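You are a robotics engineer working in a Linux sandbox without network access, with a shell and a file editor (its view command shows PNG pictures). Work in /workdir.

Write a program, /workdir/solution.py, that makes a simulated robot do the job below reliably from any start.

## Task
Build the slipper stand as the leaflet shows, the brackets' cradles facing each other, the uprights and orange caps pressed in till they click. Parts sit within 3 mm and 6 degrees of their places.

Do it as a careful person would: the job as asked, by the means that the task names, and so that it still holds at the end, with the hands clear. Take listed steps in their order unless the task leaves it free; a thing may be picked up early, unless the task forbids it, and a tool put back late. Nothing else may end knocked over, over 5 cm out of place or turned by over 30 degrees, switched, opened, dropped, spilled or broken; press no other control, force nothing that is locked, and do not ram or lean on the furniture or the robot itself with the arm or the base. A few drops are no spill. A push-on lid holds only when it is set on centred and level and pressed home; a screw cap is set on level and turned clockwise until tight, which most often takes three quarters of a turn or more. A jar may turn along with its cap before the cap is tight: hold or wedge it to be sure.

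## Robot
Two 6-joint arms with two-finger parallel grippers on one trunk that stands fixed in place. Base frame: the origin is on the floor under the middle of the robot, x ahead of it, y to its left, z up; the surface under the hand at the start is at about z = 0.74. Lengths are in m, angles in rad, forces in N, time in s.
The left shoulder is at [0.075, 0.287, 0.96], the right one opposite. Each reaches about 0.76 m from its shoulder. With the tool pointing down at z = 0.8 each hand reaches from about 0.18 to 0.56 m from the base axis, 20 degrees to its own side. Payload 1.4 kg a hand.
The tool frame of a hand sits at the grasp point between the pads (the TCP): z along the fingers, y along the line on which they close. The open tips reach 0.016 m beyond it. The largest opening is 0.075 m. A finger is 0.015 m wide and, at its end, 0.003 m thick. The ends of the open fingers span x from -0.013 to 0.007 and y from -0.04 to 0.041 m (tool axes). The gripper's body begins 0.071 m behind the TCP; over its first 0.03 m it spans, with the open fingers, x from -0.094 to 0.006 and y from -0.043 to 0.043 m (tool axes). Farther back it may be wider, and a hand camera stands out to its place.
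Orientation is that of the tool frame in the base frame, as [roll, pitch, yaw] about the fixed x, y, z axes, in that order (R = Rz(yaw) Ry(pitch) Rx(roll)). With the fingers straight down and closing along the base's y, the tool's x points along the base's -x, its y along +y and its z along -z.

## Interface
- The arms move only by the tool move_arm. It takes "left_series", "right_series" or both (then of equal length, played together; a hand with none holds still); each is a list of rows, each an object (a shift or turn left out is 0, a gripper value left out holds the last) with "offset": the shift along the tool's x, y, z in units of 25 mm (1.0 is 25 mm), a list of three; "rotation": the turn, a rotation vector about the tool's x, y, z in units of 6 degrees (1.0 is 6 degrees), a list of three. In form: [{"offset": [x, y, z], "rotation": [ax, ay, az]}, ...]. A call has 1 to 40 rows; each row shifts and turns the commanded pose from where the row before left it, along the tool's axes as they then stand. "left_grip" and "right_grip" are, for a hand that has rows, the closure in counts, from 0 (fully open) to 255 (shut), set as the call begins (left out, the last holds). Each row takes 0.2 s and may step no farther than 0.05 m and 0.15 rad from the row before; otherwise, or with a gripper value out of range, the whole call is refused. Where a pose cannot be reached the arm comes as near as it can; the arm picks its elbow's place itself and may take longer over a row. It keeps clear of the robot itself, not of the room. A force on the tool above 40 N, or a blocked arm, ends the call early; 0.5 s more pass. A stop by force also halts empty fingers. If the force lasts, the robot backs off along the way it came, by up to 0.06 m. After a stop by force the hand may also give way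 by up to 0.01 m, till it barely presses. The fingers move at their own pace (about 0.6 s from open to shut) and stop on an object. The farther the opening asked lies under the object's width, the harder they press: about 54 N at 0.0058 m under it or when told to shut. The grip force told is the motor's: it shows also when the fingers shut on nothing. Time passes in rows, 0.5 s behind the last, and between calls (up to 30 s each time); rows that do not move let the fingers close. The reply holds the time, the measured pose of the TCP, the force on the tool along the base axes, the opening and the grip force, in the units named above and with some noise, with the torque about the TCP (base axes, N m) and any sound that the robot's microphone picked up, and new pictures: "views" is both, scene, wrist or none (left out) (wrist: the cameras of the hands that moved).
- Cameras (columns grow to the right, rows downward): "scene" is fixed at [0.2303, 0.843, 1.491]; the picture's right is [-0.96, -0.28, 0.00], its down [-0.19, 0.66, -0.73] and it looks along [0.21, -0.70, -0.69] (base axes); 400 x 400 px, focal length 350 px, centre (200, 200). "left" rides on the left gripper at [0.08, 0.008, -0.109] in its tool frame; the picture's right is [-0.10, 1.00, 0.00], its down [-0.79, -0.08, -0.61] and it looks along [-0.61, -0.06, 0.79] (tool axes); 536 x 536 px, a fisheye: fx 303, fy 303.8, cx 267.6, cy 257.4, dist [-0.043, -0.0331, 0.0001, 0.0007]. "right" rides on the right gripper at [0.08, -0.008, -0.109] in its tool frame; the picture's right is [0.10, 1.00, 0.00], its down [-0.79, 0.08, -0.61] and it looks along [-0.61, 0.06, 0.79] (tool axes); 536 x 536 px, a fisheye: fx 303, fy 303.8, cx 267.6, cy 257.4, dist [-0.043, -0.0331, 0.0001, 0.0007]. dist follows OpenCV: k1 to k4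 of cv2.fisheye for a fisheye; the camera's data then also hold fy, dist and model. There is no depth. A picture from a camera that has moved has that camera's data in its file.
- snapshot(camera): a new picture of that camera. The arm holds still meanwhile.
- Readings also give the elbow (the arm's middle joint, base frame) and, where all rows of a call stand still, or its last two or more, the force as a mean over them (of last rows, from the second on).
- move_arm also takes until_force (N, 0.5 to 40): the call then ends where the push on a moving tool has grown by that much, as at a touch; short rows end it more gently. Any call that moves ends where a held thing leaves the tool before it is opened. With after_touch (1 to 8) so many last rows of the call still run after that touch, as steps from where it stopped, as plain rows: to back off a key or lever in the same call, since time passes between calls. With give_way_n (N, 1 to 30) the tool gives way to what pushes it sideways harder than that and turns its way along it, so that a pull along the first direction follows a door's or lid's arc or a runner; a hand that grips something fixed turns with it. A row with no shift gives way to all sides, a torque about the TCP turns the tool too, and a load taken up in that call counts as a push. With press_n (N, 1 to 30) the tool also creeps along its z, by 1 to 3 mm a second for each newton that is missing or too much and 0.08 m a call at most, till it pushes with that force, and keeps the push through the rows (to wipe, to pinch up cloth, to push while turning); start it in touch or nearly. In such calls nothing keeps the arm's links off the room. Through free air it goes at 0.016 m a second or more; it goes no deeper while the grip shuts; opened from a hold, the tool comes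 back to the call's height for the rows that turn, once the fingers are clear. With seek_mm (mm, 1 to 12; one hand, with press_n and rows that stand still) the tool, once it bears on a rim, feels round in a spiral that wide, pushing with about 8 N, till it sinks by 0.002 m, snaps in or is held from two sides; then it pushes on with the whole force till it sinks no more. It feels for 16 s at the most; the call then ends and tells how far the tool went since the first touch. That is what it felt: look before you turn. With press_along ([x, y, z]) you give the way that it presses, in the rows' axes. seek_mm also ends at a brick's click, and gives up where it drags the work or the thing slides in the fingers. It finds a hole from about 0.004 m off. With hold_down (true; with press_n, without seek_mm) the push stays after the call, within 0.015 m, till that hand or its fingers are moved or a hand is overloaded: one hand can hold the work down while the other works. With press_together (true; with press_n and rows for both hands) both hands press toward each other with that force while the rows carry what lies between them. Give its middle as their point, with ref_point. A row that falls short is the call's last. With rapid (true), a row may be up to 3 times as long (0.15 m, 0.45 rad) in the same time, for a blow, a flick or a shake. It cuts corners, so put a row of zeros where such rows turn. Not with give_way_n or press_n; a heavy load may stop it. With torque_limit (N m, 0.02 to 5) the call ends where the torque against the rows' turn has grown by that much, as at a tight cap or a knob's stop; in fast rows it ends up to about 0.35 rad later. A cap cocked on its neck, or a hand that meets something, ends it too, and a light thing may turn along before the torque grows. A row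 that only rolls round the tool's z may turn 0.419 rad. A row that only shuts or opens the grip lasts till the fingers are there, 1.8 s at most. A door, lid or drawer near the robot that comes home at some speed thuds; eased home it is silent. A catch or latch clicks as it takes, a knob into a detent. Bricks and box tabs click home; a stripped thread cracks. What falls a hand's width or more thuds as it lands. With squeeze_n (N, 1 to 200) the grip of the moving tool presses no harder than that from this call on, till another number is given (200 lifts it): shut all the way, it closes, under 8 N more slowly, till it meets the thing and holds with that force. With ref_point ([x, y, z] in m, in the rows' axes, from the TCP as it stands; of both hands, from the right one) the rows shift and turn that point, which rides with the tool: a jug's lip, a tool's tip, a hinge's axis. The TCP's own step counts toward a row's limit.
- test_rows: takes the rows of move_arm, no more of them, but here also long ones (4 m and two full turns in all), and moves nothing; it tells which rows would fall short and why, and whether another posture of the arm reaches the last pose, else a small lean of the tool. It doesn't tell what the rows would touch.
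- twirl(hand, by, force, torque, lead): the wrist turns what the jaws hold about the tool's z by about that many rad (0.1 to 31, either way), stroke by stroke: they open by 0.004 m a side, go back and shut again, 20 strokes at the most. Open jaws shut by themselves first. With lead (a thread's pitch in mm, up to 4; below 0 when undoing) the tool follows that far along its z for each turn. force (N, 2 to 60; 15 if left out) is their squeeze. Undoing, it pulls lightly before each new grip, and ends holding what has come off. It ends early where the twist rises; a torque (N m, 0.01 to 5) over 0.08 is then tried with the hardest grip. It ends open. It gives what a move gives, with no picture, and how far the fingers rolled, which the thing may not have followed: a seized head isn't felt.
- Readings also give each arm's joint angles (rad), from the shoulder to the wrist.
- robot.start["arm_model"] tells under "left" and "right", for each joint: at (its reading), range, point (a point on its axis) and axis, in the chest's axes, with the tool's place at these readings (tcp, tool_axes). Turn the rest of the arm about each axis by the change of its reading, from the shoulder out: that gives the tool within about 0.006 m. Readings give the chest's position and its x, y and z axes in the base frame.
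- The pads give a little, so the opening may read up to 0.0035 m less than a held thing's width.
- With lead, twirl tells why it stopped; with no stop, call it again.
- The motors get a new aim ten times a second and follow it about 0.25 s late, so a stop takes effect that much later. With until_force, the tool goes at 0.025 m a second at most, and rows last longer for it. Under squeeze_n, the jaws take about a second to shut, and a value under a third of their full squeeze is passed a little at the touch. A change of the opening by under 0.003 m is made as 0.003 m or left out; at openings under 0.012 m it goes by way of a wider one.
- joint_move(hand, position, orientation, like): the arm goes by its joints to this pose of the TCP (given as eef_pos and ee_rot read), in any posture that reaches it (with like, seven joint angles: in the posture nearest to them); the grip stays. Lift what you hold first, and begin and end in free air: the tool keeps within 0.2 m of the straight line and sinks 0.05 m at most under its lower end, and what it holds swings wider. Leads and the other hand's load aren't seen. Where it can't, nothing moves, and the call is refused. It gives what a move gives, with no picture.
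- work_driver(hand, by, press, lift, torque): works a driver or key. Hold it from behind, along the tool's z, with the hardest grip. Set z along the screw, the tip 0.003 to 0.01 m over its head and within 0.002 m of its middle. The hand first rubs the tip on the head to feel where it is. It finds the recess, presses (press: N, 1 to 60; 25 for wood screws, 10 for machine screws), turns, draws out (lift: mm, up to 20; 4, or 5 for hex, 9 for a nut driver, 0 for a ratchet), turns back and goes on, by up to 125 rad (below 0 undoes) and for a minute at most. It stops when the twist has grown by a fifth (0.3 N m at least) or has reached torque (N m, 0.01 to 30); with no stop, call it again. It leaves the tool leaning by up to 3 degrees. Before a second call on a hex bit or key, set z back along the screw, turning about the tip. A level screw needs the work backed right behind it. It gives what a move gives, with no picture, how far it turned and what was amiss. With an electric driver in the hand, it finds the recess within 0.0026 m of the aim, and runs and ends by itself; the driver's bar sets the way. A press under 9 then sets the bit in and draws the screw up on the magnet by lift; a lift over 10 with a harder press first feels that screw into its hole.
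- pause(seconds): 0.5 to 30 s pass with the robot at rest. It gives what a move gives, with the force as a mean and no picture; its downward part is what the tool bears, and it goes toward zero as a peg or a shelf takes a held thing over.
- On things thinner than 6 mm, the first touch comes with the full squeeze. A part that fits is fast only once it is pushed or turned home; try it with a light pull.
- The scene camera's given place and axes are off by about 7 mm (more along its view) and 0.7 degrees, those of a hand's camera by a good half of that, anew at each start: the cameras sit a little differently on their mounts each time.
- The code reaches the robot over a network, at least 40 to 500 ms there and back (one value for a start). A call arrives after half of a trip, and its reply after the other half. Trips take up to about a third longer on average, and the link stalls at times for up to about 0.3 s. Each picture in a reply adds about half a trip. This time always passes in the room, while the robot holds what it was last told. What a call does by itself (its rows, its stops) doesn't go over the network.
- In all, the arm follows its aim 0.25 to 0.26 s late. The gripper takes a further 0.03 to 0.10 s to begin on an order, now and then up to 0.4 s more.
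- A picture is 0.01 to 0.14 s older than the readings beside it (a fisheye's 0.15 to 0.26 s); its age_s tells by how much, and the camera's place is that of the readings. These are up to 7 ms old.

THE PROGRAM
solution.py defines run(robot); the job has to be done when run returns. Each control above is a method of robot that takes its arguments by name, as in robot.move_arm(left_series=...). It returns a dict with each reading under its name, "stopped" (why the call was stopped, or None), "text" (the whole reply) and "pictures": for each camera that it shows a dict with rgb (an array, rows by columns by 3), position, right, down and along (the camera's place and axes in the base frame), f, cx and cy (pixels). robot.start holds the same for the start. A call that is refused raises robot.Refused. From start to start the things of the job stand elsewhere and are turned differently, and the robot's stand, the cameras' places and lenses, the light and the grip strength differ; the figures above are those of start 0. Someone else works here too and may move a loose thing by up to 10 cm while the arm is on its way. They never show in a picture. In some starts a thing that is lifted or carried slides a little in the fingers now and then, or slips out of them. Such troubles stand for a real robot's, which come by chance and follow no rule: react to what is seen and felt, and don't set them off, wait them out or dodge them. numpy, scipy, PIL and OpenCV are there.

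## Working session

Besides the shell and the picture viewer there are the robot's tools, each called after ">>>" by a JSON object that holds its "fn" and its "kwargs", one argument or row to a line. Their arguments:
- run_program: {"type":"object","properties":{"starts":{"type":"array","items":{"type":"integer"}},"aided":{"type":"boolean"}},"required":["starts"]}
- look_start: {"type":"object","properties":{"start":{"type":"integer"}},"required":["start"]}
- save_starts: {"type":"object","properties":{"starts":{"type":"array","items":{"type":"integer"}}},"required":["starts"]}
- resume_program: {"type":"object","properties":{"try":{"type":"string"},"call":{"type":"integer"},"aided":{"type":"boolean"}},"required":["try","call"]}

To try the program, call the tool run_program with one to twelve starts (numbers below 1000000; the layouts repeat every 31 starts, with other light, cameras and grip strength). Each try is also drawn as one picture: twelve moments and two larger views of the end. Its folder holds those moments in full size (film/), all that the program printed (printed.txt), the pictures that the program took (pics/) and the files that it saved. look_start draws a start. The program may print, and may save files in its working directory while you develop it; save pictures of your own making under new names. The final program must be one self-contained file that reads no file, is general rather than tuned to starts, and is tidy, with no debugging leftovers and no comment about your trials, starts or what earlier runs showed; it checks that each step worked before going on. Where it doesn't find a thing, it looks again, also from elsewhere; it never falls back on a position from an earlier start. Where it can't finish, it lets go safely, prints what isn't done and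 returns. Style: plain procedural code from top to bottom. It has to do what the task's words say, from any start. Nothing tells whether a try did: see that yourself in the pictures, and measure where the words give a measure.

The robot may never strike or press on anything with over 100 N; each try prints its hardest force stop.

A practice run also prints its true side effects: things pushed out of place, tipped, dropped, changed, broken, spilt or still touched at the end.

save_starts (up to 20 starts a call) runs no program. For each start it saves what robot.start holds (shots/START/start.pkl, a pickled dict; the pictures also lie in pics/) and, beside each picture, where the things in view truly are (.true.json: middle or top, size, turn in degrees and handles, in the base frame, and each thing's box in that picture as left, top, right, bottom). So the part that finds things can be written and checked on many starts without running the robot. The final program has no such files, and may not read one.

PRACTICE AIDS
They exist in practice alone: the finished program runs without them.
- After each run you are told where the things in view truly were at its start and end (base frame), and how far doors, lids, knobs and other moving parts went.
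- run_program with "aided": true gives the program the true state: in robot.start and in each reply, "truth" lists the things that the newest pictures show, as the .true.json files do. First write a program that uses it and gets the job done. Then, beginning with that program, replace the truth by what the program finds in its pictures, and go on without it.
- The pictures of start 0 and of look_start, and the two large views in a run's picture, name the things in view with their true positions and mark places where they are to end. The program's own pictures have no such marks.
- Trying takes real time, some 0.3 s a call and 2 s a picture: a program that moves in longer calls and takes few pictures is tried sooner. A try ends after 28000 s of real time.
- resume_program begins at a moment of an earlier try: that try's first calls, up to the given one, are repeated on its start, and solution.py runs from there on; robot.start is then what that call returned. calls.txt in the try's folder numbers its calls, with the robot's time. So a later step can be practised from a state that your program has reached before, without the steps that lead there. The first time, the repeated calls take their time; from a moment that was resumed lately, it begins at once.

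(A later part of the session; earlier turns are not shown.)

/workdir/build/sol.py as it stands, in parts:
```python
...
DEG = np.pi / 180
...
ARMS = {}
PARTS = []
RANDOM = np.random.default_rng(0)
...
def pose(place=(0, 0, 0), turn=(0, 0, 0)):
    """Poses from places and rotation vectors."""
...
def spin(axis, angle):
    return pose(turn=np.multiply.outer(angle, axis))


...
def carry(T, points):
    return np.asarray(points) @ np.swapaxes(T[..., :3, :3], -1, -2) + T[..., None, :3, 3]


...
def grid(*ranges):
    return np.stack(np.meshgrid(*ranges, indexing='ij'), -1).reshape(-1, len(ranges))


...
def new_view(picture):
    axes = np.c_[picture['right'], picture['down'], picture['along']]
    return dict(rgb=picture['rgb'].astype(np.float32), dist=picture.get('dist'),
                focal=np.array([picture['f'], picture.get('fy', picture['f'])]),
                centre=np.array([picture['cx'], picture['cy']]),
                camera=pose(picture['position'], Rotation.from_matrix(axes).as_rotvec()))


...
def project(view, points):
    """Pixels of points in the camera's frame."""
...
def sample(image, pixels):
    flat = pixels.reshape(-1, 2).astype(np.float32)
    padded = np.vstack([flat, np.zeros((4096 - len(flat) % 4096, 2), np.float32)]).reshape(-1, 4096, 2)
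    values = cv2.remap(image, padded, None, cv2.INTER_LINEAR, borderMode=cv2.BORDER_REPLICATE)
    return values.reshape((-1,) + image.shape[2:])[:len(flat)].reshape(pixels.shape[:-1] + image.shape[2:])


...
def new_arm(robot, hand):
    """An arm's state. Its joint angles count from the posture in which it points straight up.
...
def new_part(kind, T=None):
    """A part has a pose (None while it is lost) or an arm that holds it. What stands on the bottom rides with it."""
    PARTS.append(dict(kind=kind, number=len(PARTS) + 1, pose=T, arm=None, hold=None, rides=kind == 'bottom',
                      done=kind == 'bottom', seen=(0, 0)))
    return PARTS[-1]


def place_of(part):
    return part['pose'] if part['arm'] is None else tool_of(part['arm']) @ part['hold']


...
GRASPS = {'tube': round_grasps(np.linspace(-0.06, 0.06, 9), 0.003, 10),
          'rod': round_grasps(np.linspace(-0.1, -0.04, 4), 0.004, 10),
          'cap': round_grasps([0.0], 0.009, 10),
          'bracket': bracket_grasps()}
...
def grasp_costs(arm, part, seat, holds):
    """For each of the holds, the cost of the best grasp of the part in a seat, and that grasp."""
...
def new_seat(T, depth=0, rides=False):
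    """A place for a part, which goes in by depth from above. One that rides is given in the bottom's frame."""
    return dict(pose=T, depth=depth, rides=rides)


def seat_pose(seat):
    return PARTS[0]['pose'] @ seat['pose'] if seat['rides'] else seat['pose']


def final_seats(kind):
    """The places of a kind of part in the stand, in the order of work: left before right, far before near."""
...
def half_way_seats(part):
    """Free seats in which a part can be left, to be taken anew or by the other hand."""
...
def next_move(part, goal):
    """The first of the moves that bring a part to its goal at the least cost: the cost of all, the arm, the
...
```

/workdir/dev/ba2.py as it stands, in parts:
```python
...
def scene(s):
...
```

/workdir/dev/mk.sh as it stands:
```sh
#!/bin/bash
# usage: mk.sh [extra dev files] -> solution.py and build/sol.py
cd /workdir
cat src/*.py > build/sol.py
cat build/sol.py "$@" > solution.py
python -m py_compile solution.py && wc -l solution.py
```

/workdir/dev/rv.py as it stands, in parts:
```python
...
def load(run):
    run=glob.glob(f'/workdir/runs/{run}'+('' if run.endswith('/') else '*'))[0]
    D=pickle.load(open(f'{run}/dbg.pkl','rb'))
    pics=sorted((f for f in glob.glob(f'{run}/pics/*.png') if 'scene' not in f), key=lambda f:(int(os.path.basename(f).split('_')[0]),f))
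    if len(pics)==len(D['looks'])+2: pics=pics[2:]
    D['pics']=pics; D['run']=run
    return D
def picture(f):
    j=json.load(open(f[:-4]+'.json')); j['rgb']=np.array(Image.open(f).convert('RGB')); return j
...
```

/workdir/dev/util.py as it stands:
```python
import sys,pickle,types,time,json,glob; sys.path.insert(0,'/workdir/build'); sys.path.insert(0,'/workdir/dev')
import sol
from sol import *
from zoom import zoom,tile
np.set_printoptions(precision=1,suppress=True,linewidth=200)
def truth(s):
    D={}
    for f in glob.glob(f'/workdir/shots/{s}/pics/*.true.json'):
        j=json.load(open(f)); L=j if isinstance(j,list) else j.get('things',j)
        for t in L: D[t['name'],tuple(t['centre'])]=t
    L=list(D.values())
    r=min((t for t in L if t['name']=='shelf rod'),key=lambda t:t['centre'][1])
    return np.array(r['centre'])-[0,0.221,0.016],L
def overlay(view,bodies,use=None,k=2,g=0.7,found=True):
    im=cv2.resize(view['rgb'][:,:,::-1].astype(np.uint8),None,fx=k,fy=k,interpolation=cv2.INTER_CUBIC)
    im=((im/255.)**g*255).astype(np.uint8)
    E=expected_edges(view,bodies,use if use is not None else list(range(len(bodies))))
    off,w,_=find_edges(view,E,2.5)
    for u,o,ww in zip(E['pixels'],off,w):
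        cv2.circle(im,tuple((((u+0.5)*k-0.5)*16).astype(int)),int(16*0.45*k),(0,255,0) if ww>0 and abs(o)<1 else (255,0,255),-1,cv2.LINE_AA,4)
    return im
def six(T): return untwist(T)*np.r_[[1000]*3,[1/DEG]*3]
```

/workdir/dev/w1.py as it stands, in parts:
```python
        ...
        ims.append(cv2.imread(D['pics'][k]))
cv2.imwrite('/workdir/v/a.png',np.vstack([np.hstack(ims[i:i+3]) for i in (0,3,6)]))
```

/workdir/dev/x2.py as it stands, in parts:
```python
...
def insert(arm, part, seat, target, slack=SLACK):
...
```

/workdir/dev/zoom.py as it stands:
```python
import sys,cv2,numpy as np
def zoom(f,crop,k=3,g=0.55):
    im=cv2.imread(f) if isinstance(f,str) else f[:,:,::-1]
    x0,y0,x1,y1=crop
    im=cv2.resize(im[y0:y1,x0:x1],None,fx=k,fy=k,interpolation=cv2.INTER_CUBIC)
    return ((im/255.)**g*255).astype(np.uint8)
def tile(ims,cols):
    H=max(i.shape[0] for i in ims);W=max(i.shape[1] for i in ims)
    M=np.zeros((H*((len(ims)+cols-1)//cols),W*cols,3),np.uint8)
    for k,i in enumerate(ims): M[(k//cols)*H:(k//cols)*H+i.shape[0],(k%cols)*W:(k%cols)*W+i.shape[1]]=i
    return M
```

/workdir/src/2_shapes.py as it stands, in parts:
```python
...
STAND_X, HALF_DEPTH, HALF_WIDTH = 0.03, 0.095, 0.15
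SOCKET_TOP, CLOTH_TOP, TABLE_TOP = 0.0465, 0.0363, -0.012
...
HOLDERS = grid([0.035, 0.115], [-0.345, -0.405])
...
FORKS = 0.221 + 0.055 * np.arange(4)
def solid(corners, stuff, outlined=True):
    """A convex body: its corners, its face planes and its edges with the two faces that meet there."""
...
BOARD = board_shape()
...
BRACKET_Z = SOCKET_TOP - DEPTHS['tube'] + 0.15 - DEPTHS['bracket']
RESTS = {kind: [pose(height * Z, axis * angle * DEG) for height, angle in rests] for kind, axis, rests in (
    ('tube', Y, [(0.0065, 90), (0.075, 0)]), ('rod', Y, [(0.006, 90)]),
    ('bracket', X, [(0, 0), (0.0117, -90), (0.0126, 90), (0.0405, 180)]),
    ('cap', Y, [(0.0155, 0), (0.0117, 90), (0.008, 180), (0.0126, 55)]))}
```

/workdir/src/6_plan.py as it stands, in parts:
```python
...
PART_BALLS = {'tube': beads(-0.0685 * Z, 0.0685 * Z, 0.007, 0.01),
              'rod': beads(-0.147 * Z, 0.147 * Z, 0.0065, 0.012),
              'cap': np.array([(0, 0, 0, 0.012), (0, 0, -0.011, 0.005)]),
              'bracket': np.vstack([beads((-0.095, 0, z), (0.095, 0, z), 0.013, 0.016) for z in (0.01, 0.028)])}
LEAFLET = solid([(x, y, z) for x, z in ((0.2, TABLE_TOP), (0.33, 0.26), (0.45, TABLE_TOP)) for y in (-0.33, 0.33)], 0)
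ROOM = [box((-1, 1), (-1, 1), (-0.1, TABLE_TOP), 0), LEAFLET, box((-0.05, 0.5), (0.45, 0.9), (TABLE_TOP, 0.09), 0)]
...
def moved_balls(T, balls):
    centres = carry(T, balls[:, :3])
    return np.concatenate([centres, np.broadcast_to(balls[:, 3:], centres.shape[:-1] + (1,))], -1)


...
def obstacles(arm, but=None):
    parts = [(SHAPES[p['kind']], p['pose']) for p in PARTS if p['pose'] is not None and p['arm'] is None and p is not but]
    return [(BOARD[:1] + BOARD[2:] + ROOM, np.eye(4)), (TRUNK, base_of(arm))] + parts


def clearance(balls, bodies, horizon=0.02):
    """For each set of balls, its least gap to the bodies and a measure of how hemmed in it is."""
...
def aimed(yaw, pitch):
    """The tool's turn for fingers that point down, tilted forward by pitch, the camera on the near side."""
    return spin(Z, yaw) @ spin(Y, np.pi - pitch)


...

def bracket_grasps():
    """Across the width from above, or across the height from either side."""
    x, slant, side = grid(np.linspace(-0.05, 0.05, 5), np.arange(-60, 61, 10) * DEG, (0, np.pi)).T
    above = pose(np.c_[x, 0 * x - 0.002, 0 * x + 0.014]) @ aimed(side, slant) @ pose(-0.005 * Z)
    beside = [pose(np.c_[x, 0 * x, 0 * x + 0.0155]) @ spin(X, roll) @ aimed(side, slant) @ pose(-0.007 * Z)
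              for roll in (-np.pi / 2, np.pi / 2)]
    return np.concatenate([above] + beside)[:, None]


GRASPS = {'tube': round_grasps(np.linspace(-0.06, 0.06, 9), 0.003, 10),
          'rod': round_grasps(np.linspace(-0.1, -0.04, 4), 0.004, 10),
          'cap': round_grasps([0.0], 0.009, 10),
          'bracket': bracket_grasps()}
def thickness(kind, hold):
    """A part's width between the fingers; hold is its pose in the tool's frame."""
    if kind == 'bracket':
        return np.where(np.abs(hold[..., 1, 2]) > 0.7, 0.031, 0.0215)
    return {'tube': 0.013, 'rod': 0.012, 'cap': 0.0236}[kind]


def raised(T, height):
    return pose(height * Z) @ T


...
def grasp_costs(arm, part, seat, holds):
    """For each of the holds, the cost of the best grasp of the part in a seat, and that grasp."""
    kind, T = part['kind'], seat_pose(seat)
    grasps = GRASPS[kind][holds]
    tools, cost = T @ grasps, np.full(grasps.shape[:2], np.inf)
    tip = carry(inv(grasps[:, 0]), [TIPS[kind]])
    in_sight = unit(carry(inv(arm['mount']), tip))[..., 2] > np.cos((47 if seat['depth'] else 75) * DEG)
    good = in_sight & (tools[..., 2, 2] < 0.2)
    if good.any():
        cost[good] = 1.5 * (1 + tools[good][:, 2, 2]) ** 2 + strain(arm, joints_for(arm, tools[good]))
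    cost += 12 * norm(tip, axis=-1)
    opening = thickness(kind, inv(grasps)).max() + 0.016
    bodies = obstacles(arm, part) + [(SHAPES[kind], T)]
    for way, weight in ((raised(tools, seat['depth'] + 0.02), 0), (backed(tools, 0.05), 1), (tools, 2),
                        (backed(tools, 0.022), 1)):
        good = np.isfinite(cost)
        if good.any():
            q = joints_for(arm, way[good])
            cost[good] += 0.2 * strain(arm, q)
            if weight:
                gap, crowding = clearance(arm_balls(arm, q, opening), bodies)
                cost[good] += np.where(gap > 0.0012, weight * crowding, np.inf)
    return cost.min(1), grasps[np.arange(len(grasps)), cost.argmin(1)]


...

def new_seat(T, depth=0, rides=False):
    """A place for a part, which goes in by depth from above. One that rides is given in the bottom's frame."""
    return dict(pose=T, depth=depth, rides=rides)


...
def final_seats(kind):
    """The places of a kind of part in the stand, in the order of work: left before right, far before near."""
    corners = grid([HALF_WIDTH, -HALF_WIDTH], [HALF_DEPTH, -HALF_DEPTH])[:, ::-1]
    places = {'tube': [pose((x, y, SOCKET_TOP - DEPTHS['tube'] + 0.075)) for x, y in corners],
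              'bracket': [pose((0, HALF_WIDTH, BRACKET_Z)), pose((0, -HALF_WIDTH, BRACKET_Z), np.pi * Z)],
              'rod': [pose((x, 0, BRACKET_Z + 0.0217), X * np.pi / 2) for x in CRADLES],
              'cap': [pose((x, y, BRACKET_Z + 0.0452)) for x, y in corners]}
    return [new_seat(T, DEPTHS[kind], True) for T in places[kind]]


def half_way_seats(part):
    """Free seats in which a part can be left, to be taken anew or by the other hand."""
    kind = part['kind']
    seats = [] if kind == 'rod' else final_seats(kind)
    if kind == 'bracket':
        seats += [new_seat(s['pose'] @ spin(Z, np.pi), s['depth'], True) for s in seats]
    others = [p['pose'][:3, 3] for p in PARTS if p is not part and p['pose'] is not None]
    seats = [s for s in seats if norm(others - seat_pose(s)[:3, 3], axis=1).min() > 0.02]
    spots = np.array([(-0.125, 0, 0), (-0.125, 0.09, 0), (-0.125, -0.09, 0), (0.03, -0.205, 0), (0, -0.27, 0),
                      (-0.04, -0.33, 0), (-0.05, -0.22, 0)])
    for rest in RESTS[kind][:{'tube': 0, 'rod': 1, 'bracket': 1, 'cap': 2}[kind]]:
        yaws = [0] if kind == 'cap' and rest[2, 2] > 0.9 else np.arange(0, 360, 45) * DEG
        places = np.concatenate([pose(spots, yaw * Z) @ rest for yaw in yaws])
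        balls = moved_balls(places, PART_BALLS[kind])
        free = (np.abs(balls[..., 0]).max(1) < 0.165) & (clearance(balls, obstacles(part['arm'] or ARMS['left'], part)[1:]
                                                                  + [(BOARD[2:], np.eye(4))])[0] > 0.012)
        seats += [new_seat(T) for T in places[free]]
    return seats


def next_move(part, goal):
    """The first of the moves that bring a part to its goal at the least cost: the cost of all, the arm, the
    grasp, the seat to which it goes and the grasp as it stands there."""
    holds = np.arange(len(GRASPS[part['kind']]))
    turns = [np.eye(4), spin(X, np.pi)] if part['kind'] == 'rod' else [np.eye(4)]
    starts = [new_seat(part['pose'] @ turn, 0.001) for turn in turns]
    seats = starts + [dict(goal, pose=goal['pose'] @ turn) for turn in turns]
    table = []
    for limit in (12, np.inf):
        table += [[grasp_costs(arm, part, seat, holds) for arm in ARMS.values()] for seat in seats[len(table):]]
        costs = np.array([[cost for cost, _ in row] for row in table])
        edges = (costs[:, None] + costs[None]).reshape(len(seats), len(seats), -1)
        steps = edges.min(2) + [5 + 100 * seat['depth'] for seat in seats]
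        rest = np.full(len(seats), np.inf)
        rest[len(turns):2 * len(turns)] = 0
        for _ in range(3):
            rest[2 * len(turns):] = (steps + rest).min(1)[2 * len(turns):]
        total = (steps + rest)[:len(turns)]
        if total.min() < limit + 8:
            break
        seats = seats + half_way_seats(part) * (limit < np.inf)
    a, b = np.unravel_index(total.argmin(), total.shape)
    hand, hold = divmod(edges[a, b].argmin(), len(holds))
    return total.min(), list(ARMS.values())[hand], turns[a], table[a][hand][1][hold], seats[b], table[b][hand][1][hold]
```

```bash
cd /workdir && cat > dev/world.py <<'EOF'
import sys; sys.path.insert(0,'/workdir/dev')
from util import *
def true_pose(t,b):
    c=np.array(t['centre'])-b; yaw=t['yaw']*DEG; tilt=t['tilt']*DEG
    if 'bracket' in t['name']:
        if t['tilt']>60:
            R=spin(Z,(t['yaw']+90)*DEG)@spin(X,np.pi/2 if t['yaw']<0 else -np.pi/2)
        else: R=spin(Z,yaw+np.pi/2)@spin(Y,-tilt*np.sign(yaw)*(t['tilt']>3))
        return pose(c)@R@pose(-0.02025*Z)
    if 'cap' in t['name']: return pose(c)@spin(Z,yaw)@spin(Y,tilt)@pose(0.00375*Z)
def world(s):
    st=pickle.load(open(f'/workdir/shots/{s}/start.pkl','rb')); R=types.SimpleNamespace(start=st)
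    ARMS.clear(); PARTS.clear(); b,L=truth(s)
    for h in ('left','right'): ARMS[h]=new_arm(R,h); ARMS[h]['board']=pose(b)
    new_part('bottom',pose(STAND_X*X))
    for x,y in HOLDERS: new_part('tube',pose((x,y,0.075)))
    for y in FORKS: new_part('rod',pose((0,y,0.016),Y*np.pi/2))
    for k in ('bracket','cap'):
        for t in L:
            if k in t['name']: new_part(k,true_pose(t,b))
    return b
EOF
cat > dev/w2.py <<'EOF'
from world import *
def desc(T,g):
    t=T@g; return 'p%.0f'%(np.arccos(-t[2,2])/DEG)
for s in map(int,sys.argv[1:]):
    b=world(s); out=[]; t0=time.process_time()
    for kind in ('tube','bracket','rod','cap'):
        line=[]
        for goal in final_seats(kind):
            loose=[p for p in PARTS if p['kind']==kind and not p['done']]
            if not loose: line.append('none'); continue
            plans=[(next_move(p,goal),p) for p in loose[::-1][:1 if kind in ('rod','tube') else 9]]
            m,p=min(plans,key=lambda a:a[0][0]); txt='%.0f:'%m[0]
            while np.isfinite(m[0]):
                c,arm,turn,ga,seat,gb=m
                txt+=arm['hand'][0].upper()+desc(p['pose']@turn,ga)+'-'+desc(seat_pose(seat),gb)
                p['pose']=seat_pose(seat)
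                if norm(seat['pose'][:3,3]-goal['pose'][:3,3])<1e-6 and (kind!='bracket' or np.allclose(seat['pose'],goal['pose'])): break
                txt+='@%s'%(np.round(p['pose'][:3,3]*100).astype(int))
                m=next_move(p,goal)
            p['done']=True; p['pose']=seat_pose(goal); line.append(txt)
        out.append('   %s '%kind+'  '.join(line))
    print(s,b[:2]*1000,'%.0fs'%(time.process_time()-t0)); print('\n'.join(out),flush=True)
EOF
cd dev; grep board ../layouts.txt | awk '{print NR-1,$7,$8}' | tr -d '(' | tr '\n' ';'; export OMP_NUM_THREADS=1; timeout 500 python w2.py 0 1 > /tmp/a.txt & timeout 500 python w2.py 14 15 > /tmp/b.txt; wait; cat /tmp/a.txt /tmp/b.txt
```

```text
0 0.420 0.160;1 0.420 0.060;2 0.420 0.110;3 0.470 0.110;4 0.420 0.060;5 0.420 0.010;6 0.370 0.110;7 0.370 0.110;8 0.470 0.160;9 0.470 0.060;10 0.370 0.010;11 0.420 0.110;12 0.370 0.010;13 0.370 0.060;14 0.470 -0.040;15 0.420 0.060;16 0.470 0.110;17 0.370 0.110;18 0.470 0.060;19 0.370 0.160;20 0.470 -0.040;Traceback (most recent call last):
Traceback (most recent call last):
  File "/workdir/dev/w2.py", line 11, in <module>
    plans=[(next_move(p,goal),p) for p in loose[::-1][:1 if kind in ('rod','tube') else 9]]
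            ~~~~~~~~~^^^^^^^^
  File "/workdir/build/sol.py", line 999, in next_move
    table += [[grasp_costs(arm, part, seat, holds) for arm in ARMS.values()] for seat in seats[len(table):]]
               ~~~~~~~~~~~^^^^^^^^^^^^^^^^^^^^^^^^
  File "/workdir/build/sol.py", line 935, in grasp_costs
    opening = thickness(kind, inv(grasps)).max() + 0.016
              ^^^^^^^^^^^^^^^^^^^^^^^^^^^^^^^^
AttributeError: 'float' object has no attribute 'max'
  File "/workdir/dev/w2.py", line 11, in <module>
    plans=[(next_move(p,goal),p) for p in loose[::-1][:1 if kind in ('rod','tube') else 9]]
            ~~~~~~~~~^^^^^^^^
  File "/workdir/build/sol.py", line 999, in next_move
    table += [[grasp_costs(arm, part, seat, holds) for arm in ARMS.values()] for seat in seats[len(table):]]
               ~~~~~~~~~~~^^^^^^^^^^^^^^^^^^^^^^^^
  File "/workdir/build/sol.py", line 935, in grasp_costs
    opening = thickness(kind, inv(grasps)).max() + 0.016
              ^^^^^^^^^^^^^^^^^^^^^^^^^^^^^^^^
AttributeError: 'float' object has no attribute 'max'
```

```bash
cd /workdir && sed -i 's/opening = thickness(kind, inv(grasps)).max() + 0.016/opening = np.max(thickness(kind, inv(grasps))) + 0.016/' src/6_plan.py && dev/mk.sh && cd dev; export OMP_NUM_THREADS=1; timeout 500 python w2.py 0 1 > /tmp/a.txt & timeout 500 python w2.py 14 15 > /tmp/b.txt; wait; cat /tmp/a.txt /tmp/b.txt; python - <<'EOF'
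from util import *
print([ (s,*np.round(truth(s)[0][:2]*100).astype(int).tolist()) for s in range(31)])
EOF
```

```text
1013 solution.py
0 [420. 160.] 14s
   tube 22:Rp30-p30@[ -6 -15  10]Lp50-p50  13:Lp60-p60  11:Rp40-p40  11:Lp50-p50
   bracket 19:Rp0-p0@[-12  -9   0]Lp20-p20  inf:
   rod 11:Lp0-p20  10:Lp0-p20  10:Lp0-p20  11:Lp10-p20
   cap 8:Lp30-p30  8:Lp20-p20  inf:  inf:
1 [420.  60.] 5s
   tube 13:Rp60-p60  11:Rp40-p40  11:Rp40-p40  11:Rp40-p40
   bracket 13:Lp40-p40  10:Rp20-p20
   rod 10:Lp0-p20  10:Lp0-p20  10:Lp0-p20  11:Lp10-p20
   cap 8:Lp30-p30  9:Rp40-p40  9:Rp30-p30  9:Rp10-p10
14 [520.  10.] 9s
   tube 22:Rp30-p30@[ -6 -15  10]Lp50-p50  12:Rp40-p40  11:Rp50-p50  11:Rp50-p50
   bracket 21:Rp10-p10@[-12   0   0]Lp20-p20  inf:
   rod 11:Lp0-p40  10:Lp10-p31  10:Lp0-p30  11:Lp10-p20
   cap 16:Rp20-p20@[-12   0   2]Lp50-p50  9:Rp5-p50  9:Rp50-p50  12:Rp13-p80
15 [370.  10.] 5s
   tube 12:Rp50-p50  11:Rp30-p30  11:Rp40-p40  11:Rp20-p20
   bracket 19:Rp0-p0@[-12   0   0]Lp10-p10  inf:
   rod 10:Lp0-p20  10:Lp0-p20  10:Lp0-p20  11:Lp10-p20
   cap 9:Lp40-p40  9:Rp30-p30  9:Rp20-p20  9:Rp10-p10
[(0, 42, 16), (1, 42, 6), (2, 42, 11), (3, 47, 11), (4, 52, -4), (5, 52, 1), (6, 42, 6), (7, 42, 1), (8, 37, 11), (9, 37, 11), (10, 42, 16), (11, 47, 16), (12, 47, 6), (13, 52, 1), (14, 52, 1), (15, 37, 1), (16, 42, 11), (17, 37, 1), (18, 52, 1), (19, 37, 6), (20, 47, -4), (21, 42, 6), (22, 52, 1), (23, 47, 1), (24, 47, 11), (25, 37, 11), (26, 47, 6), (27, 37, 16), (28, 52, 1), (29, 42, 16), (30, 47, -4)]
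```

```bash
cd /workdir/dev && cat > w3.py <<'EOF'
from world import *
s=int(sys.argv[1]); b=world(s)
for kind in ('tube',)+(('bracket','rod') if sys.argv[2]=='cap' else ()):
    for p,g in zip([p for p in PARTS if p['kind']==kind],final_seats(kind)): p['pose']=seat_pose(g); p['done']=True
kind=sys.argv[2]; holds=np.arange(len(GRASPS[kind]))
def show(name,p,seat):
    for arm in ARMS.values():
        c,g=grasp_costs(arm,p,seat,holds); ok=np.flatnonzero(np.isfinite(c))
        if kind=='bracket':
            d={}
            for k in ok: d.setdefault((k//130,k%2),[]).append(((k%130)//26,(k%26)//2*10-60))
            txt={key:(sorted({int(a) for a,_ in v}),int(min(b for _,b in v)),int(max(b for _,b in v))) for key,v in d.items()}
        else: txt=(ok*10-180).tolist()
        print(name,arm['hand'][0],'%.1f'%c.min(),str(txt).replace('np.int64',''))
for p in PARTS:
    if p['kind']==kind: print(six(p['pose'])); show('here',p,new_seat(p['pose'],0.001))
for g in final_seats(kind): show('goal',p,g)
if len(sys.argv)>3:
  for g in half_way_seats(p)[:int(sys.argv[3])]: show(str(six(g['pose']).round().astype(int)),p,g)
EOF
python w3.py 14 bracket; python w3.py 15 bracket;  python w3.py 0 cap
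```

```text
[  35.  -216.    -0.2    0.     0.     0. ]
here l inf {}
here r 1.9 {((0), (0)): ([0, 1, 2, 3, 4], 0, 40)}
[ 111.  -278.    -2.2   -0.    -0.  -166. ]
here l inf {}
here r 3.5 {((0), (1)): ([4], 10, 10)}
[ 103.9 -455.8   -0.    90.     2.4    2.4]
here l inf {}
here r 3.5 {((1), (0)): ([0, 1, 2, 3], -10, 40)}
[  35.  -274.    -0.2    0.     0.   180. ]
here l inf {}
here r 1.6 {((0), (1)): ([0, 1, 2, 3, 4], -20, 30)}
[ -24.  -355.    15.8    0.     0.   113. ]
here l 1.0 [-30, 30, 40, 50]
here r 0.8 [-40, -30, -20, -10, 0, 10, 20, 30, 40, 50]
[ -77.  -245.     8.3  -87.3  157.4    0. ]
here l 1.8 [-180, -170, 170]
here r 1.7 [-180, -170, 170]
[ -84.  -339.    15.8    0.     0.    24. ]
here l 1.2 [-30, -20, -10, 20, 30, 40, 50]
here r 0.8 [-40, -30, -20, -10, 0, 10, 20, 30, 40, 50]
[-143.  -296.     8.3  174.7   43.5   -0. ]
here l 2.7 [-180, -170, 170]
here r 2.0 [-180, -170, 170]
goal l 1.1 [-50, -40, -30, -20, 20, 30, 40, 50, 60, 70, 80, 90]
goal r inf []
goal l 1.1 [-70, -60, -50, -40, -30, -20, -10, 0, 10, 20, 30, 40, 50, 60, 70]
goal r 2.0 [60, 70, 80, 90, 100]
goal l 1.4 [-50, -40, 40, 50, 60, 70, 80]
goal r 1.4 [40, 50, 60, 70, 80, 90, 100]
goal l 1.3 [-70, -60, -50, -40, -30, -20, -10, 10, 20, 30, 40, 50, 60, 70, 80, 90]
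goal r 1.4 [-70, -60, -50, -40, -30, -20, -10, 20, 30, 40, 50, 60, 70, 80, 90]Traceback (most recent call last):
  File "/workdir/dev/w3.py", line 17, in <module>
    for g in final_seats(kind): show('goal',p,g)
                                ~~~~^^^^^^^^^^^^
  File "/workdir/dev/w3.py", line 8, in show
    c,g=grasp_costs(arm,p,seat,holds); ok=np.flatnonzero(np.isfinite(c))
        ~~~~~~~~~~~^^^^^^^^^^^^^^^^^^
  File "/workdir/build/sol.py", line 927, in grasp_costs
    grasps = GRASPS[kind][holds]
             ~~~~~~~~~~~~^^^^^^^
IndexError: index 36 is out of bounds for axis 0 with size 36
Traceback (most recent call last):
  File "/workdir/dev/w3.py", line 17, in <module>
    for g in final_seats(kind): show('goal',p,g)
                                ~~~~^^^^^^^^^^^^
  File "/workdir/dev/w3.py", line 8, in show
    c,g=grasp_costs(arm,p,seat,holds); ok=np.flatnonzero(np.isfinite(c))
        ~~~~~~~~~~~^^^^^^^^^^^^^^^^^^
  File "/workdir/build/sol.py", line 927, in grasp_costs
    grasps = GRASPS[kind][holds]
             ~~~~~~~~~~~~^^^^^^^
IndexError: index 36 is out of bounds for axis 0 with size 36
```

```bash
cd /workdir && sed -i "s/'cap': round_grasps(\[0.0\], 0.009, 10),/'cap': round_grasps([0.002, -0.003], 0.01, 10),/" src/6_plan.py && dev/mk.sh && cd dev && python - <<'EOF'
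s=open('w3.py').read()
s=s.replace("for g in final_seats(kind): show","p=[p for p in PARTS if p['kind']==kind][0]\nfor g in final_seats(kind): show")
s=s.replace("else: txt=(ok*10-180).tolist()","else: txt=[(ok[ok//36==k]%36*10-180).tolist() for k in range(2)]")
open('w3.py','w').write(s)
EOF
python w3.py 14 bracket; python w3.py 15 bracket;  python w3.py 0 cap | head -12
```

```text
1013 solution.py
[  35.  -216.    -0.2    0.     0.     0. ]
here l inf {}
here r 1.9 {((0), (0)): ([0, 1, 2, 3, 4], 0, 40)}
[ 111.  -278.    -2.2   -0.    -0.  -166. ]
here l inf {}
here r 3.5 {((0), (1)): ([4], 10, 10)}
goal l 1.0 {((0), (0)): ([0, 1, 2, 3], 20, 60)}
goal r inf {}
goal l 3.1 {((0), (1)): ([3, 4], 60, 60)}
goal r 1.0 {((0), (1)): ([1, 2, 3, 4], 20, 60)}
[ 103.9 -455.8   -0.    90.     2.4    2.4]
here l inf {}
here r 3.5 {((1), (0)): ([0, 1, 2, 3], -10, 40)}
[  35.  -274.    -0.2    0.     0.   180. ]
here l inf {}
here r 1.6 {((0), (1)): ([0, 1, 2, 3, 4], -20, 30)}
goal l 0.9 {((0), (0)): ([0, 1, 2, 3, 4], 0, 60)}
goal r 2.2 {((0), (1)): ([0], -50, -30), ((0), (0)): ([0, 1, 2], 50, 60)}
goal l 1.9 {((0), (1)): ([2, 3, 4], 40, 60), ((0), (0)): ([4], -40, -30)}
goal r 0.9 {((0), (1)): ([0, 1, 2, 3, 4], 0, 60)}
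[ -24.  -355.    15.8    0.     0.   113. ]
here l 0.9 [[-30, 30, 40, 50], [30, 40, 50]]
here r 0.7 [[-50, -40, -30, -20, -10, 0, 10, 20, 30, 40, 50], [-40, -30, -20, -10, 0, 10, 20, 30, 40, 50]]
[ -77.  -245.     8.3  -87.3  157.4    0. ]
here l 0.9 [[-180], [-180, -170, -160, -150, -140, 150, 160, 170]]
here r 1.0 [[-180], [-180, -170, -160, -150, -140, 150, 160, 170]]
[ -84.  -339.    15.8    0.     0.    24. ]
here l 1.0 [[-30, -20, -10, 20, 30, 40, 50], [-30, -20, -10, 20, 30, 40, 50]]
here r 0.7 [[-40, -30, -20, -10, 0, 10, 20, 30, 40, 50], [-40, -30, -20, -10, 0, 10, 20, 30, 40, 50]]
[-143.  -296.     8.3  174.7   43.5   -0. ]
here l 1.6 [[-180], [-180, -170, -160, -150, -140, 150, 160, 170]]
here r 1.1 [[-180], [-180, -170, -160, -150, 150, 160, 170]]
```

```bash
cd /workdir && python - <<'EOF'
s=open('src/6_plan.py').read()
s=s.replace("""    for rest in RESTS[kind][:{'tube': 0, 'rod': 1, 'bracket': 1, 'cap': 2}[kind]]:
""","""    as_it_lies = max(RESTS[kind], key=lambda rest: rest[2, :3] @ place_of(part)[2, :3])
    for rest in {'tube': [], 'rod': [as_it_lies], 'bracket': [np.eye(4)] + [as_it_lies] * (as_it_lies[2, 2] < 0.9).item(),
                 'cap': RESTS[kind][:2]}[kind]:
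""")
s=s.replace("""LEAFLET = solid([(x, y, z) for x, z in ((0.2, TABLE_TOP), (0.33, 0.26), (0.45, TABLE_TOP))""","""LEAFLET = solid([(x, y, z) for x, z in ((0.22, TABLE_TOP), (0.35, 0.26), (0.45, TABLE_TOP))""")
open('src/6_plan.py','w').write(s)
EOF
dev/mk.sh; cd dev; export OMP_NUM_THREADS=1; timeout 550 python w2.py 0 2 4 6 8 10 12 14 16 18 20 22 24 26 28 30 > /tmp/a.txt & timeout 550 python w2.py 1 3 5 7 9 11 13 15 17 19 21 23 25 27 29 > /tmp/b.txt; wait; cat /tmp/a.txt /tmp/b.txt | grep -E "^[0-9]|inf|bracket|none" | sed 's/  */ /g'
```

```text
1015 solution.py
0 [420. 160.] 18s
 bracket 19:Rp0-p0@[-12 -9 0]Lp20-p20 inf:
 cap 8:Lp30-p30 8:Lp30-p30 20:Rp40-p50@[ -4 -33 1]Rp10-p80 inf:
2 [420. 110.] 4s
 bracket 19:Rp10-p10@[-12 0 0]Lp10-p10 13:Lp16-p30
4 [520. -40.] 10s
 bracket 20:Rp10-p10@[-12 0 0]Lp30-p30 33:Rp10-p10@[-12 -9 0]Rp10-p10@[-12 -9 0]Rp20-p20
6 [420. 60.] 4s
 bracket 11:Lp40-p40 10:Rp20-p20
8 [370. 110.] 4s
 bracket 11:Lp20-p20 10:Rp20-p20
10 [420. 160.] 3s
 bracket 11:Lp20-p20 11:Rp30-p30
12 [470. 60.] 11s
 bracket 20:Rp0-p0@[-12 0 0]Lp20-p20 20:Rp10-p0@[ -4 -33 0]Rp20-p20
14 [520. 10.] 10s
 bracket 21:Rp10-p10@[-12 0 0]Lp20-p20 inf:
16 [420. 110.] 3s
 bracket 12:Lp30-p30 10:Rp20-p20
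18 [520. 10.] 10s
 bracket 20:Rp10-p10@[-12 0 0]Lp20-p20 inf:
20 [470. -40.] 9s
 bracket 20:Rp0-p0@[-12 0 0]Lp20-p20 31:Rp10-p10@[ -5 -22 0]Rp20-p20@[-12 -9 0]Rp20-p20
22 [520. 10.] 15s
 bracket 20:Rp10-p10@[-12 0 0]Lp20-p20 inf:
24 [470. 110.] 7s
 bracket 12:Lp40-p40 10:Rp30-p30
26 [470. 60.] 12s
 bracket 13:Lp40-p40 13:Rp10-p10
28 [520. 10.] 9s
 bracket 20:Rp10-p10@[-12 0 0]Lp20-p20 inf:
30 [470. -40.] 7s
 bracket 21:Rp10-p10@[-12 0 0]Lp20-p20 31:Rp10-p10@[ -5 -22 0]Rp20-p20@[-12 -9 0]Rp20-p20
1 [420. 60.] 7s
 bracket 13:Lp40-p40 10:Rp20-p20
3 [470. 110.] 7s
 bracket 11:Lp40-p40 20:Rp10-p10@[-12 0 0]Rp30-p30
5 [520. 10.] 10s
 bracket 20:Rp10-p10@[-12 0 0]Lp20-p20 inf:
7 [420. 10.] 7s
 bracket 21:Rp20-p20@[ 3 -15 15]Lp50-p50 32:Rp0-p0@[ -5 -22 0]Rp20-p20@[-12 -9 0]Rp10-p10
9 [370. 110.] 3s
 bracket 11:Lp20-p20 10:Rp20-p20
11 [470. 160.] 3s
 bracket 11:Lp30-p30 11:Rp30-p30
13 [520. 10.] 9s
 bracket 20:Rp10-p10@[-12 0 0]Lp20-p20 inf:
15 [370. 10.] 5s
 bracket 19:Rp0-p0@[-12 0 0]Lp10-p10 inf:
17 [370. 10.] 3s
 bracket 21:Rp20-p20@[-12 0 0]Lp10-p10 21:Rp20-p20@[-12 -9 0]Lp40-p40
19 [370. 60.] 4s
 bracket 12:Lp30-p30 10:Rp10-p10
21 [420. 60.] 11s
 bracket 13:Lp40-p40 10:Rp20-p20
23 [470. 10.] 11s
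 bracket 19:Rp0-p0@[-12 0 0]Lp20-p20 34:Rp10-p10@[ -5 -22 0]Rp20-p20@[-12 -9 0]Rp20-p20
25 [370. 110.] 3s
 bracket 19:Rp0-p0@[-12 0 0]Lp10-p10 11:Rp10-p10
27 [370. 160.] 3s
 bracket 11:Lp10-p10 10:Rp20-p20
29 [420. 160.] 7s
 bracket 11:Lp20-p20 11:Rp30-p30
```

```bash
cd /workdir && python - <<'EOF'
s=open('src/6_plan.py').read()
a=s.index('def bracket_grasps'); b=s.index('GRASPS = {')
s=s[:a]+'''def bracket_grasps():
    """Across the width from above, across the height from either side, or by the top of a sleeve, to roll it."""
    x, slant, side = grid(np.linspace(-0.05, 0.05, 5), np.arange(-60, 61, 10) * DEG, (0, np.pi)).T
    grasps = [pose(np.outer(x, X) + (0, -0.002, 0.014)) @ aimed(side, slant) @ pose(-0.005 * Z)]
    grasps += [pose(np.outer(x, X) + 0.0175 * Z) @ spin(X, roll) @ aimed(side, slant) @ pose(-0.008 * Z)
               for roll in (-np.pi / 2, np.pi / 2)]
    x, slant, side = grid((-HALF_DEPTH, HALF_DEPTH), np.arange(-55, 56, 10) * DEG, (-np.pi / 2, np.pi / 2)).T
    grasps += [pose(np.outer(x, X) + 0.0395 * Z) @ aimed(side, slant) @ pose(-0.0115 * Z)]
    return np.concatenate(grasps)[:, None]


'''+s[b:]
s=s.replace("return np.where(np.abs(hold[..., 1, 2]) > 0.7, 0.031, 0.0215)","return hold[..., 1, :3] ** 2 @ (0.0234, 0.0215, 0.027)")
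a=s.index('    spots = np.array'); b=s.index('def next_move')
s=s[:a]+'''    as_it_lies = max(RESTS[kind], key=lambda rest: rest[2, :3] @ place_of(part)[2, :3])
    rests = {'tube': [], 'rod': [as_it_lies], 'bracket': [np.eye(4), as_it_lies], 'cap': RESTS[kind][:2]}[kind]
    for rest, spots in zip(rests, (SPOTS[::2], SPOTS[1::2])):
        places = pose(spots * (1, 1, 0), spots * Z) @ rest
        balls = moved_balls(places, PART_BALLS[kind])
        gap = clearance(balls, obstacles(ARMS['left'], part)[1:] + [(BOARD[2:], np.eye(4))])[0]
        free = (np.abs(balls[..., :2]) < (0.162, 0.43)).all((1, 2)) & (gap > 0.01)
        seats += [new_seat(T) for T in places[free][:40 if kind == 'cap' else 70]]
    return seats


'''+s[b:]
s=s.replace('''def new_seat(T''','''SPOTS = RANDOM.uniform((-0.15, -0.42, -np.pi), (0.1, 0.2, np.pi), (6000, 3))


def new_seat(T''')
s=s.replace("""'bracket': [pose((0, HALF_WIDTH, BRACKET_Z)), pose((0, -HALF_WIDTH, BRACKET_Z), np.pi * Z)],""","""'bracket': [pose((0, -HALF_WIDTH, BRACKET_Z), np.pi * Z), pose((0, HALF_WIDTH, BRACKET_Z))],""")
s=s.replace("for _ in range(3):\n            rest[2","for _ in range(4):\n            rest[2")
open('src/6_plan.py','w').write(s)
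EOF
dev/mk.sh; cd dev; export OMP_NUM_THREADS=1; timeout 550 python w2.py 0 2 4 12 14 18 20 22 26 30 > /tmp/a.txt & timeout 550 python w2.py 3 5 7 15 17 23 25 > /tmp/b.txt; wait; cat /tmp/a.txt /tmp/b.txt | grep -E "^[0-9]|inf|bracket|none|cap" | sed 's/  */ /g'
```

```text
1017 solution.py
0 [420. 160.] 31s
 bracket 11:Rp20-p20 inf:
 cap 8:Lp30-p30 8:Lp30-p30 21:Rp40-p50@[ 7 -28 1]Rp0-p90 inf:
2 [420. 110.] 6s
 bracket 11:Rp20-p20 22:Rp14-p0@[-14 -1 0]Lp10-p10
 cap 8:Lp40-p40 8:Lp10-p10 9:Rp40-p40 8:Lp40-p40
4 [520. -40.] 17s
 bracket 12:Rp20-p20 16:Rp45-p45
 cap 15:Rp20-p20@[-13 -6 2]Lp50-p50 8:Rp40-p40 8:Rp40-p40 8:Rp20-p20
12 [470. 60.] 20s
 bracket 14:Rp10-p10 22:Rp0-p10@[-14 -7 0]Lp20-p20
 cap 15:Rp10-p10@[-15 -12 2]Lp40-p40 9:Rp50-p50 8:Rp40-p40 9:Rp20-p20
14 [520. 10.] 21s
 bracket 22:Rp5-p5@[-13 5 0]Rp20-p20 24:Rp35-p35@[-12 -2 0]Lp20-p20
 cap 15:Rp20-p20@[-13 -6 2]Lp50-p50 9:Rp5-p50 9:Rp50-p50 11:Rp13-p80
18 [520. 10.] 16s
 bracket 12:Rp20-p20 19:Rp55-p55
 cap 8:Lp50-p50 9:Rp50-p50 9:Rp50-p50 15:Rp25-p70
20 [470. -40.] 13s
 bracket 11:Rp20-p20 15:Rp35-p35
 cap 9:Lp50-p50 8:Rp30-p30 9:Rp30-p30 8:Rp20-p20
22 [520. 10.] 22s
 bracket 12:Rp20-p20 20:Rp55-p55
 cap 9:Lp50-p50 9:Rp50-p50 9:Rp50-p50 24:Rp40-p50@[-14 -18 1]Rp14-p80
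26 [470. 60.] 16s
 bracket 14:Rp10-p10 17:Rp55-p55
 cap 9:Lp40-p40 9:Rp50-p50 8:Rp40-p40 10:Rp15-p40
30 [470. -40.] 10s
 bracket 13:Rp10-p10 15:Rp35-p35
 cap 9:Lp50-p50 8:Rp30-p30 8:Rp40-p40 11:Rp23-p70
3 [470. 110.] 12s
 bracket 15:Rp25-p25 17:Lp30-p30
 cap 8:Lp40-p40 8:Lp40-p40 9:Rp40-p40 8:Rp20-p20
5 [520. 10.] 17s
 bracket 12:Rp20-p20 17:Rp55-p55
 cap 15:Rp20-p20@[-13 -6 2]Lp50-p50 9:Rp50-p50 9:Rp50-p50 8:Rp20-p20
7 [420. 10.] 13s
 bracket 22:Rp5-p5@[-13 -10 0]Rp10-p10 15:Rp35-p35
 cap 9:Lp40-p40 9:Rp40-p40 8:Rp30-p30 8:Rp10-p10
15 [370. 10.] 13s
 bracket 11:Rp10-p10 42:Rp10-p10@[ -8 -25 1]Rp0-p0@[ 4 -30 1]Lp45-p45
 cap 8:Lp40-p40 9:Rp30-p30 8:Rp20-p20 9:Rp10-p10
17 [370. 10.] 5s
 bracket 12:Rp20-p20 15:Rp35-p35
 cap 10:Rp50-p50 9:Rp30-p30 8:Rp20-p20 9:Rp10-p10
23 [470. 10.] 17s
 bracket 11:Rp20-p20 15:Rp45-p45
 cap 15:Rp20-p20@[-13 -6 2]Lp40-p40 8:Rp40-p40 8:Rp40-p40 8:Rp20-p20
25 [370. 110.] 6s
 bracket 11:Rp20-p20 28:Rp35-p35@[ 0 -24 0]Lp0-p0
 cap 8:Lp30-p30 8:Lp20-p20 8:Lp40-p40 8:Lp40-p40
```

```bash
cd /workdir && python - <<'EOF'
s=open('src/6_plan.py').read()
s=s.replace("""    good = in_sight & (tools[..., 2, 2] < 0.2)
""","""    good = in_sight & (tools[..., 2, 2] < 0.2)
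    if kind == 'bracket' and seat['depth']:
        good &= np.abs(grasps[..., 2, 1]) + np.abs(grasps[..., 0, 1]) < 0.5
""")
s=s.replace("starts = [new_seat(part['pose'] @ turn, 0.001) for turn in turns]","starts = [new_seat(part['pose'] @ turn) for turn in turns]")
s=s.replace("(raised(tools, seat['depth'] + 0.02), 0)","(raised(tools, 0.04), 0)")
open('src/6_plan.py','w').write(s)
s=open('dev/w3.py').read()
s=s.replace(",0.001))","))").replace("half_way_seats(p)[:int(sys.argv[3])]","half_way_seats(p)[int(sys.argv[3]):int(sys.argv[4])]")
open('dev/w3.py','w').write(s)
EOF
dev/mk.sh; cd dev; python w3.py 0 cap 44 52 | tail -16;  python w3.py 0 bracket | head -3
```

```text
1019 solution.py
[-146   84   12 -110   31  110] l inf [[], []]
[-146   84   12 -110   31  110] r inf [[], []]
[  84   86   12  127    1 -127] l inf [[], []]
[  84   86   12  127    1 -127] r inf [[], []]
[-106  115   12  -12   89   12] l inf [[], []]
[-106  115   12  -12   89   12] r inf [[], []]
[-119   -4   12  -41   83   41] l 1.6 [[-110, -100, -90, -80, 100, 120], [-110, -100, -90, -80, 100, 110, 120]]
[-119   -4   12  -41   83   41] r 1.1 [[110, 120], [100, 110, 120]]
[ 95   5  12 -42  83  42] l inf [[], []]
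[ 95   5  12 -42  83  42] r inf [[], []]
[ 30 -94  12  53  78 -53] l inf [[], []]
[ 30 -94  12  53  78 -53] r inf [[], []]
[  73 -279   12  -35   85   35] l inf [[], []]
[  73 -279   12  -35   85   35] r 1.0 [[90, 100, 110, 120, 130, 140], [90, 100, 110, 120, 130, 140]]
[ -90  123   12  116   22 -116] l inf [[], []]
[ -90  123   12  116   22 -116] r inf [[], []]
[ 218.2 -247.2   -0.   -66.8  -72.9   72.9]
here l inf {}
here r inf {}
```

```bash
cd /workdir/dev && cat > w4.py <<'EOF'
from rv import *
ims=[]
for s in range(31):
    b,L=truth(s); v=new_view(picture(glob.glob(f'/workdir/shots/{s}/pics/*scene.png')[0]))
    P=grid(np.arange(0.5,-0.3,-0.004),np.arange(0.7,-0.7,-0.004),[-0.012])
    im=sample(v['rgb'],project(v,carry(inv(v['camera']),P+b))).reshape(200,350,3)[:,:,::-1].astype(np.uint8).copy()
    for x in (0.2,0.3): cv2.line(im,(0,int((0.5-x)/0.004)),(350,int((0.5-x)/0.004)),(0,255,0),1)
    for y in (-0.2,0,0.2): cv2.line(im,(int((0.7-y)/0.004),40),(int((0.7-y)/0.004),85),(0,0,255),1)
    cv2.putText(im,'%d (%d,%d)'%(s,*np.round(b[:2]*100)),(3,195),0,0.5,(0,255,255),1); ims.append(im)
cv2.imwrite('/workdir/v/a.png',tile(ims[:20],4))
EOF
python w4.py
```

```text
(no output)
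```

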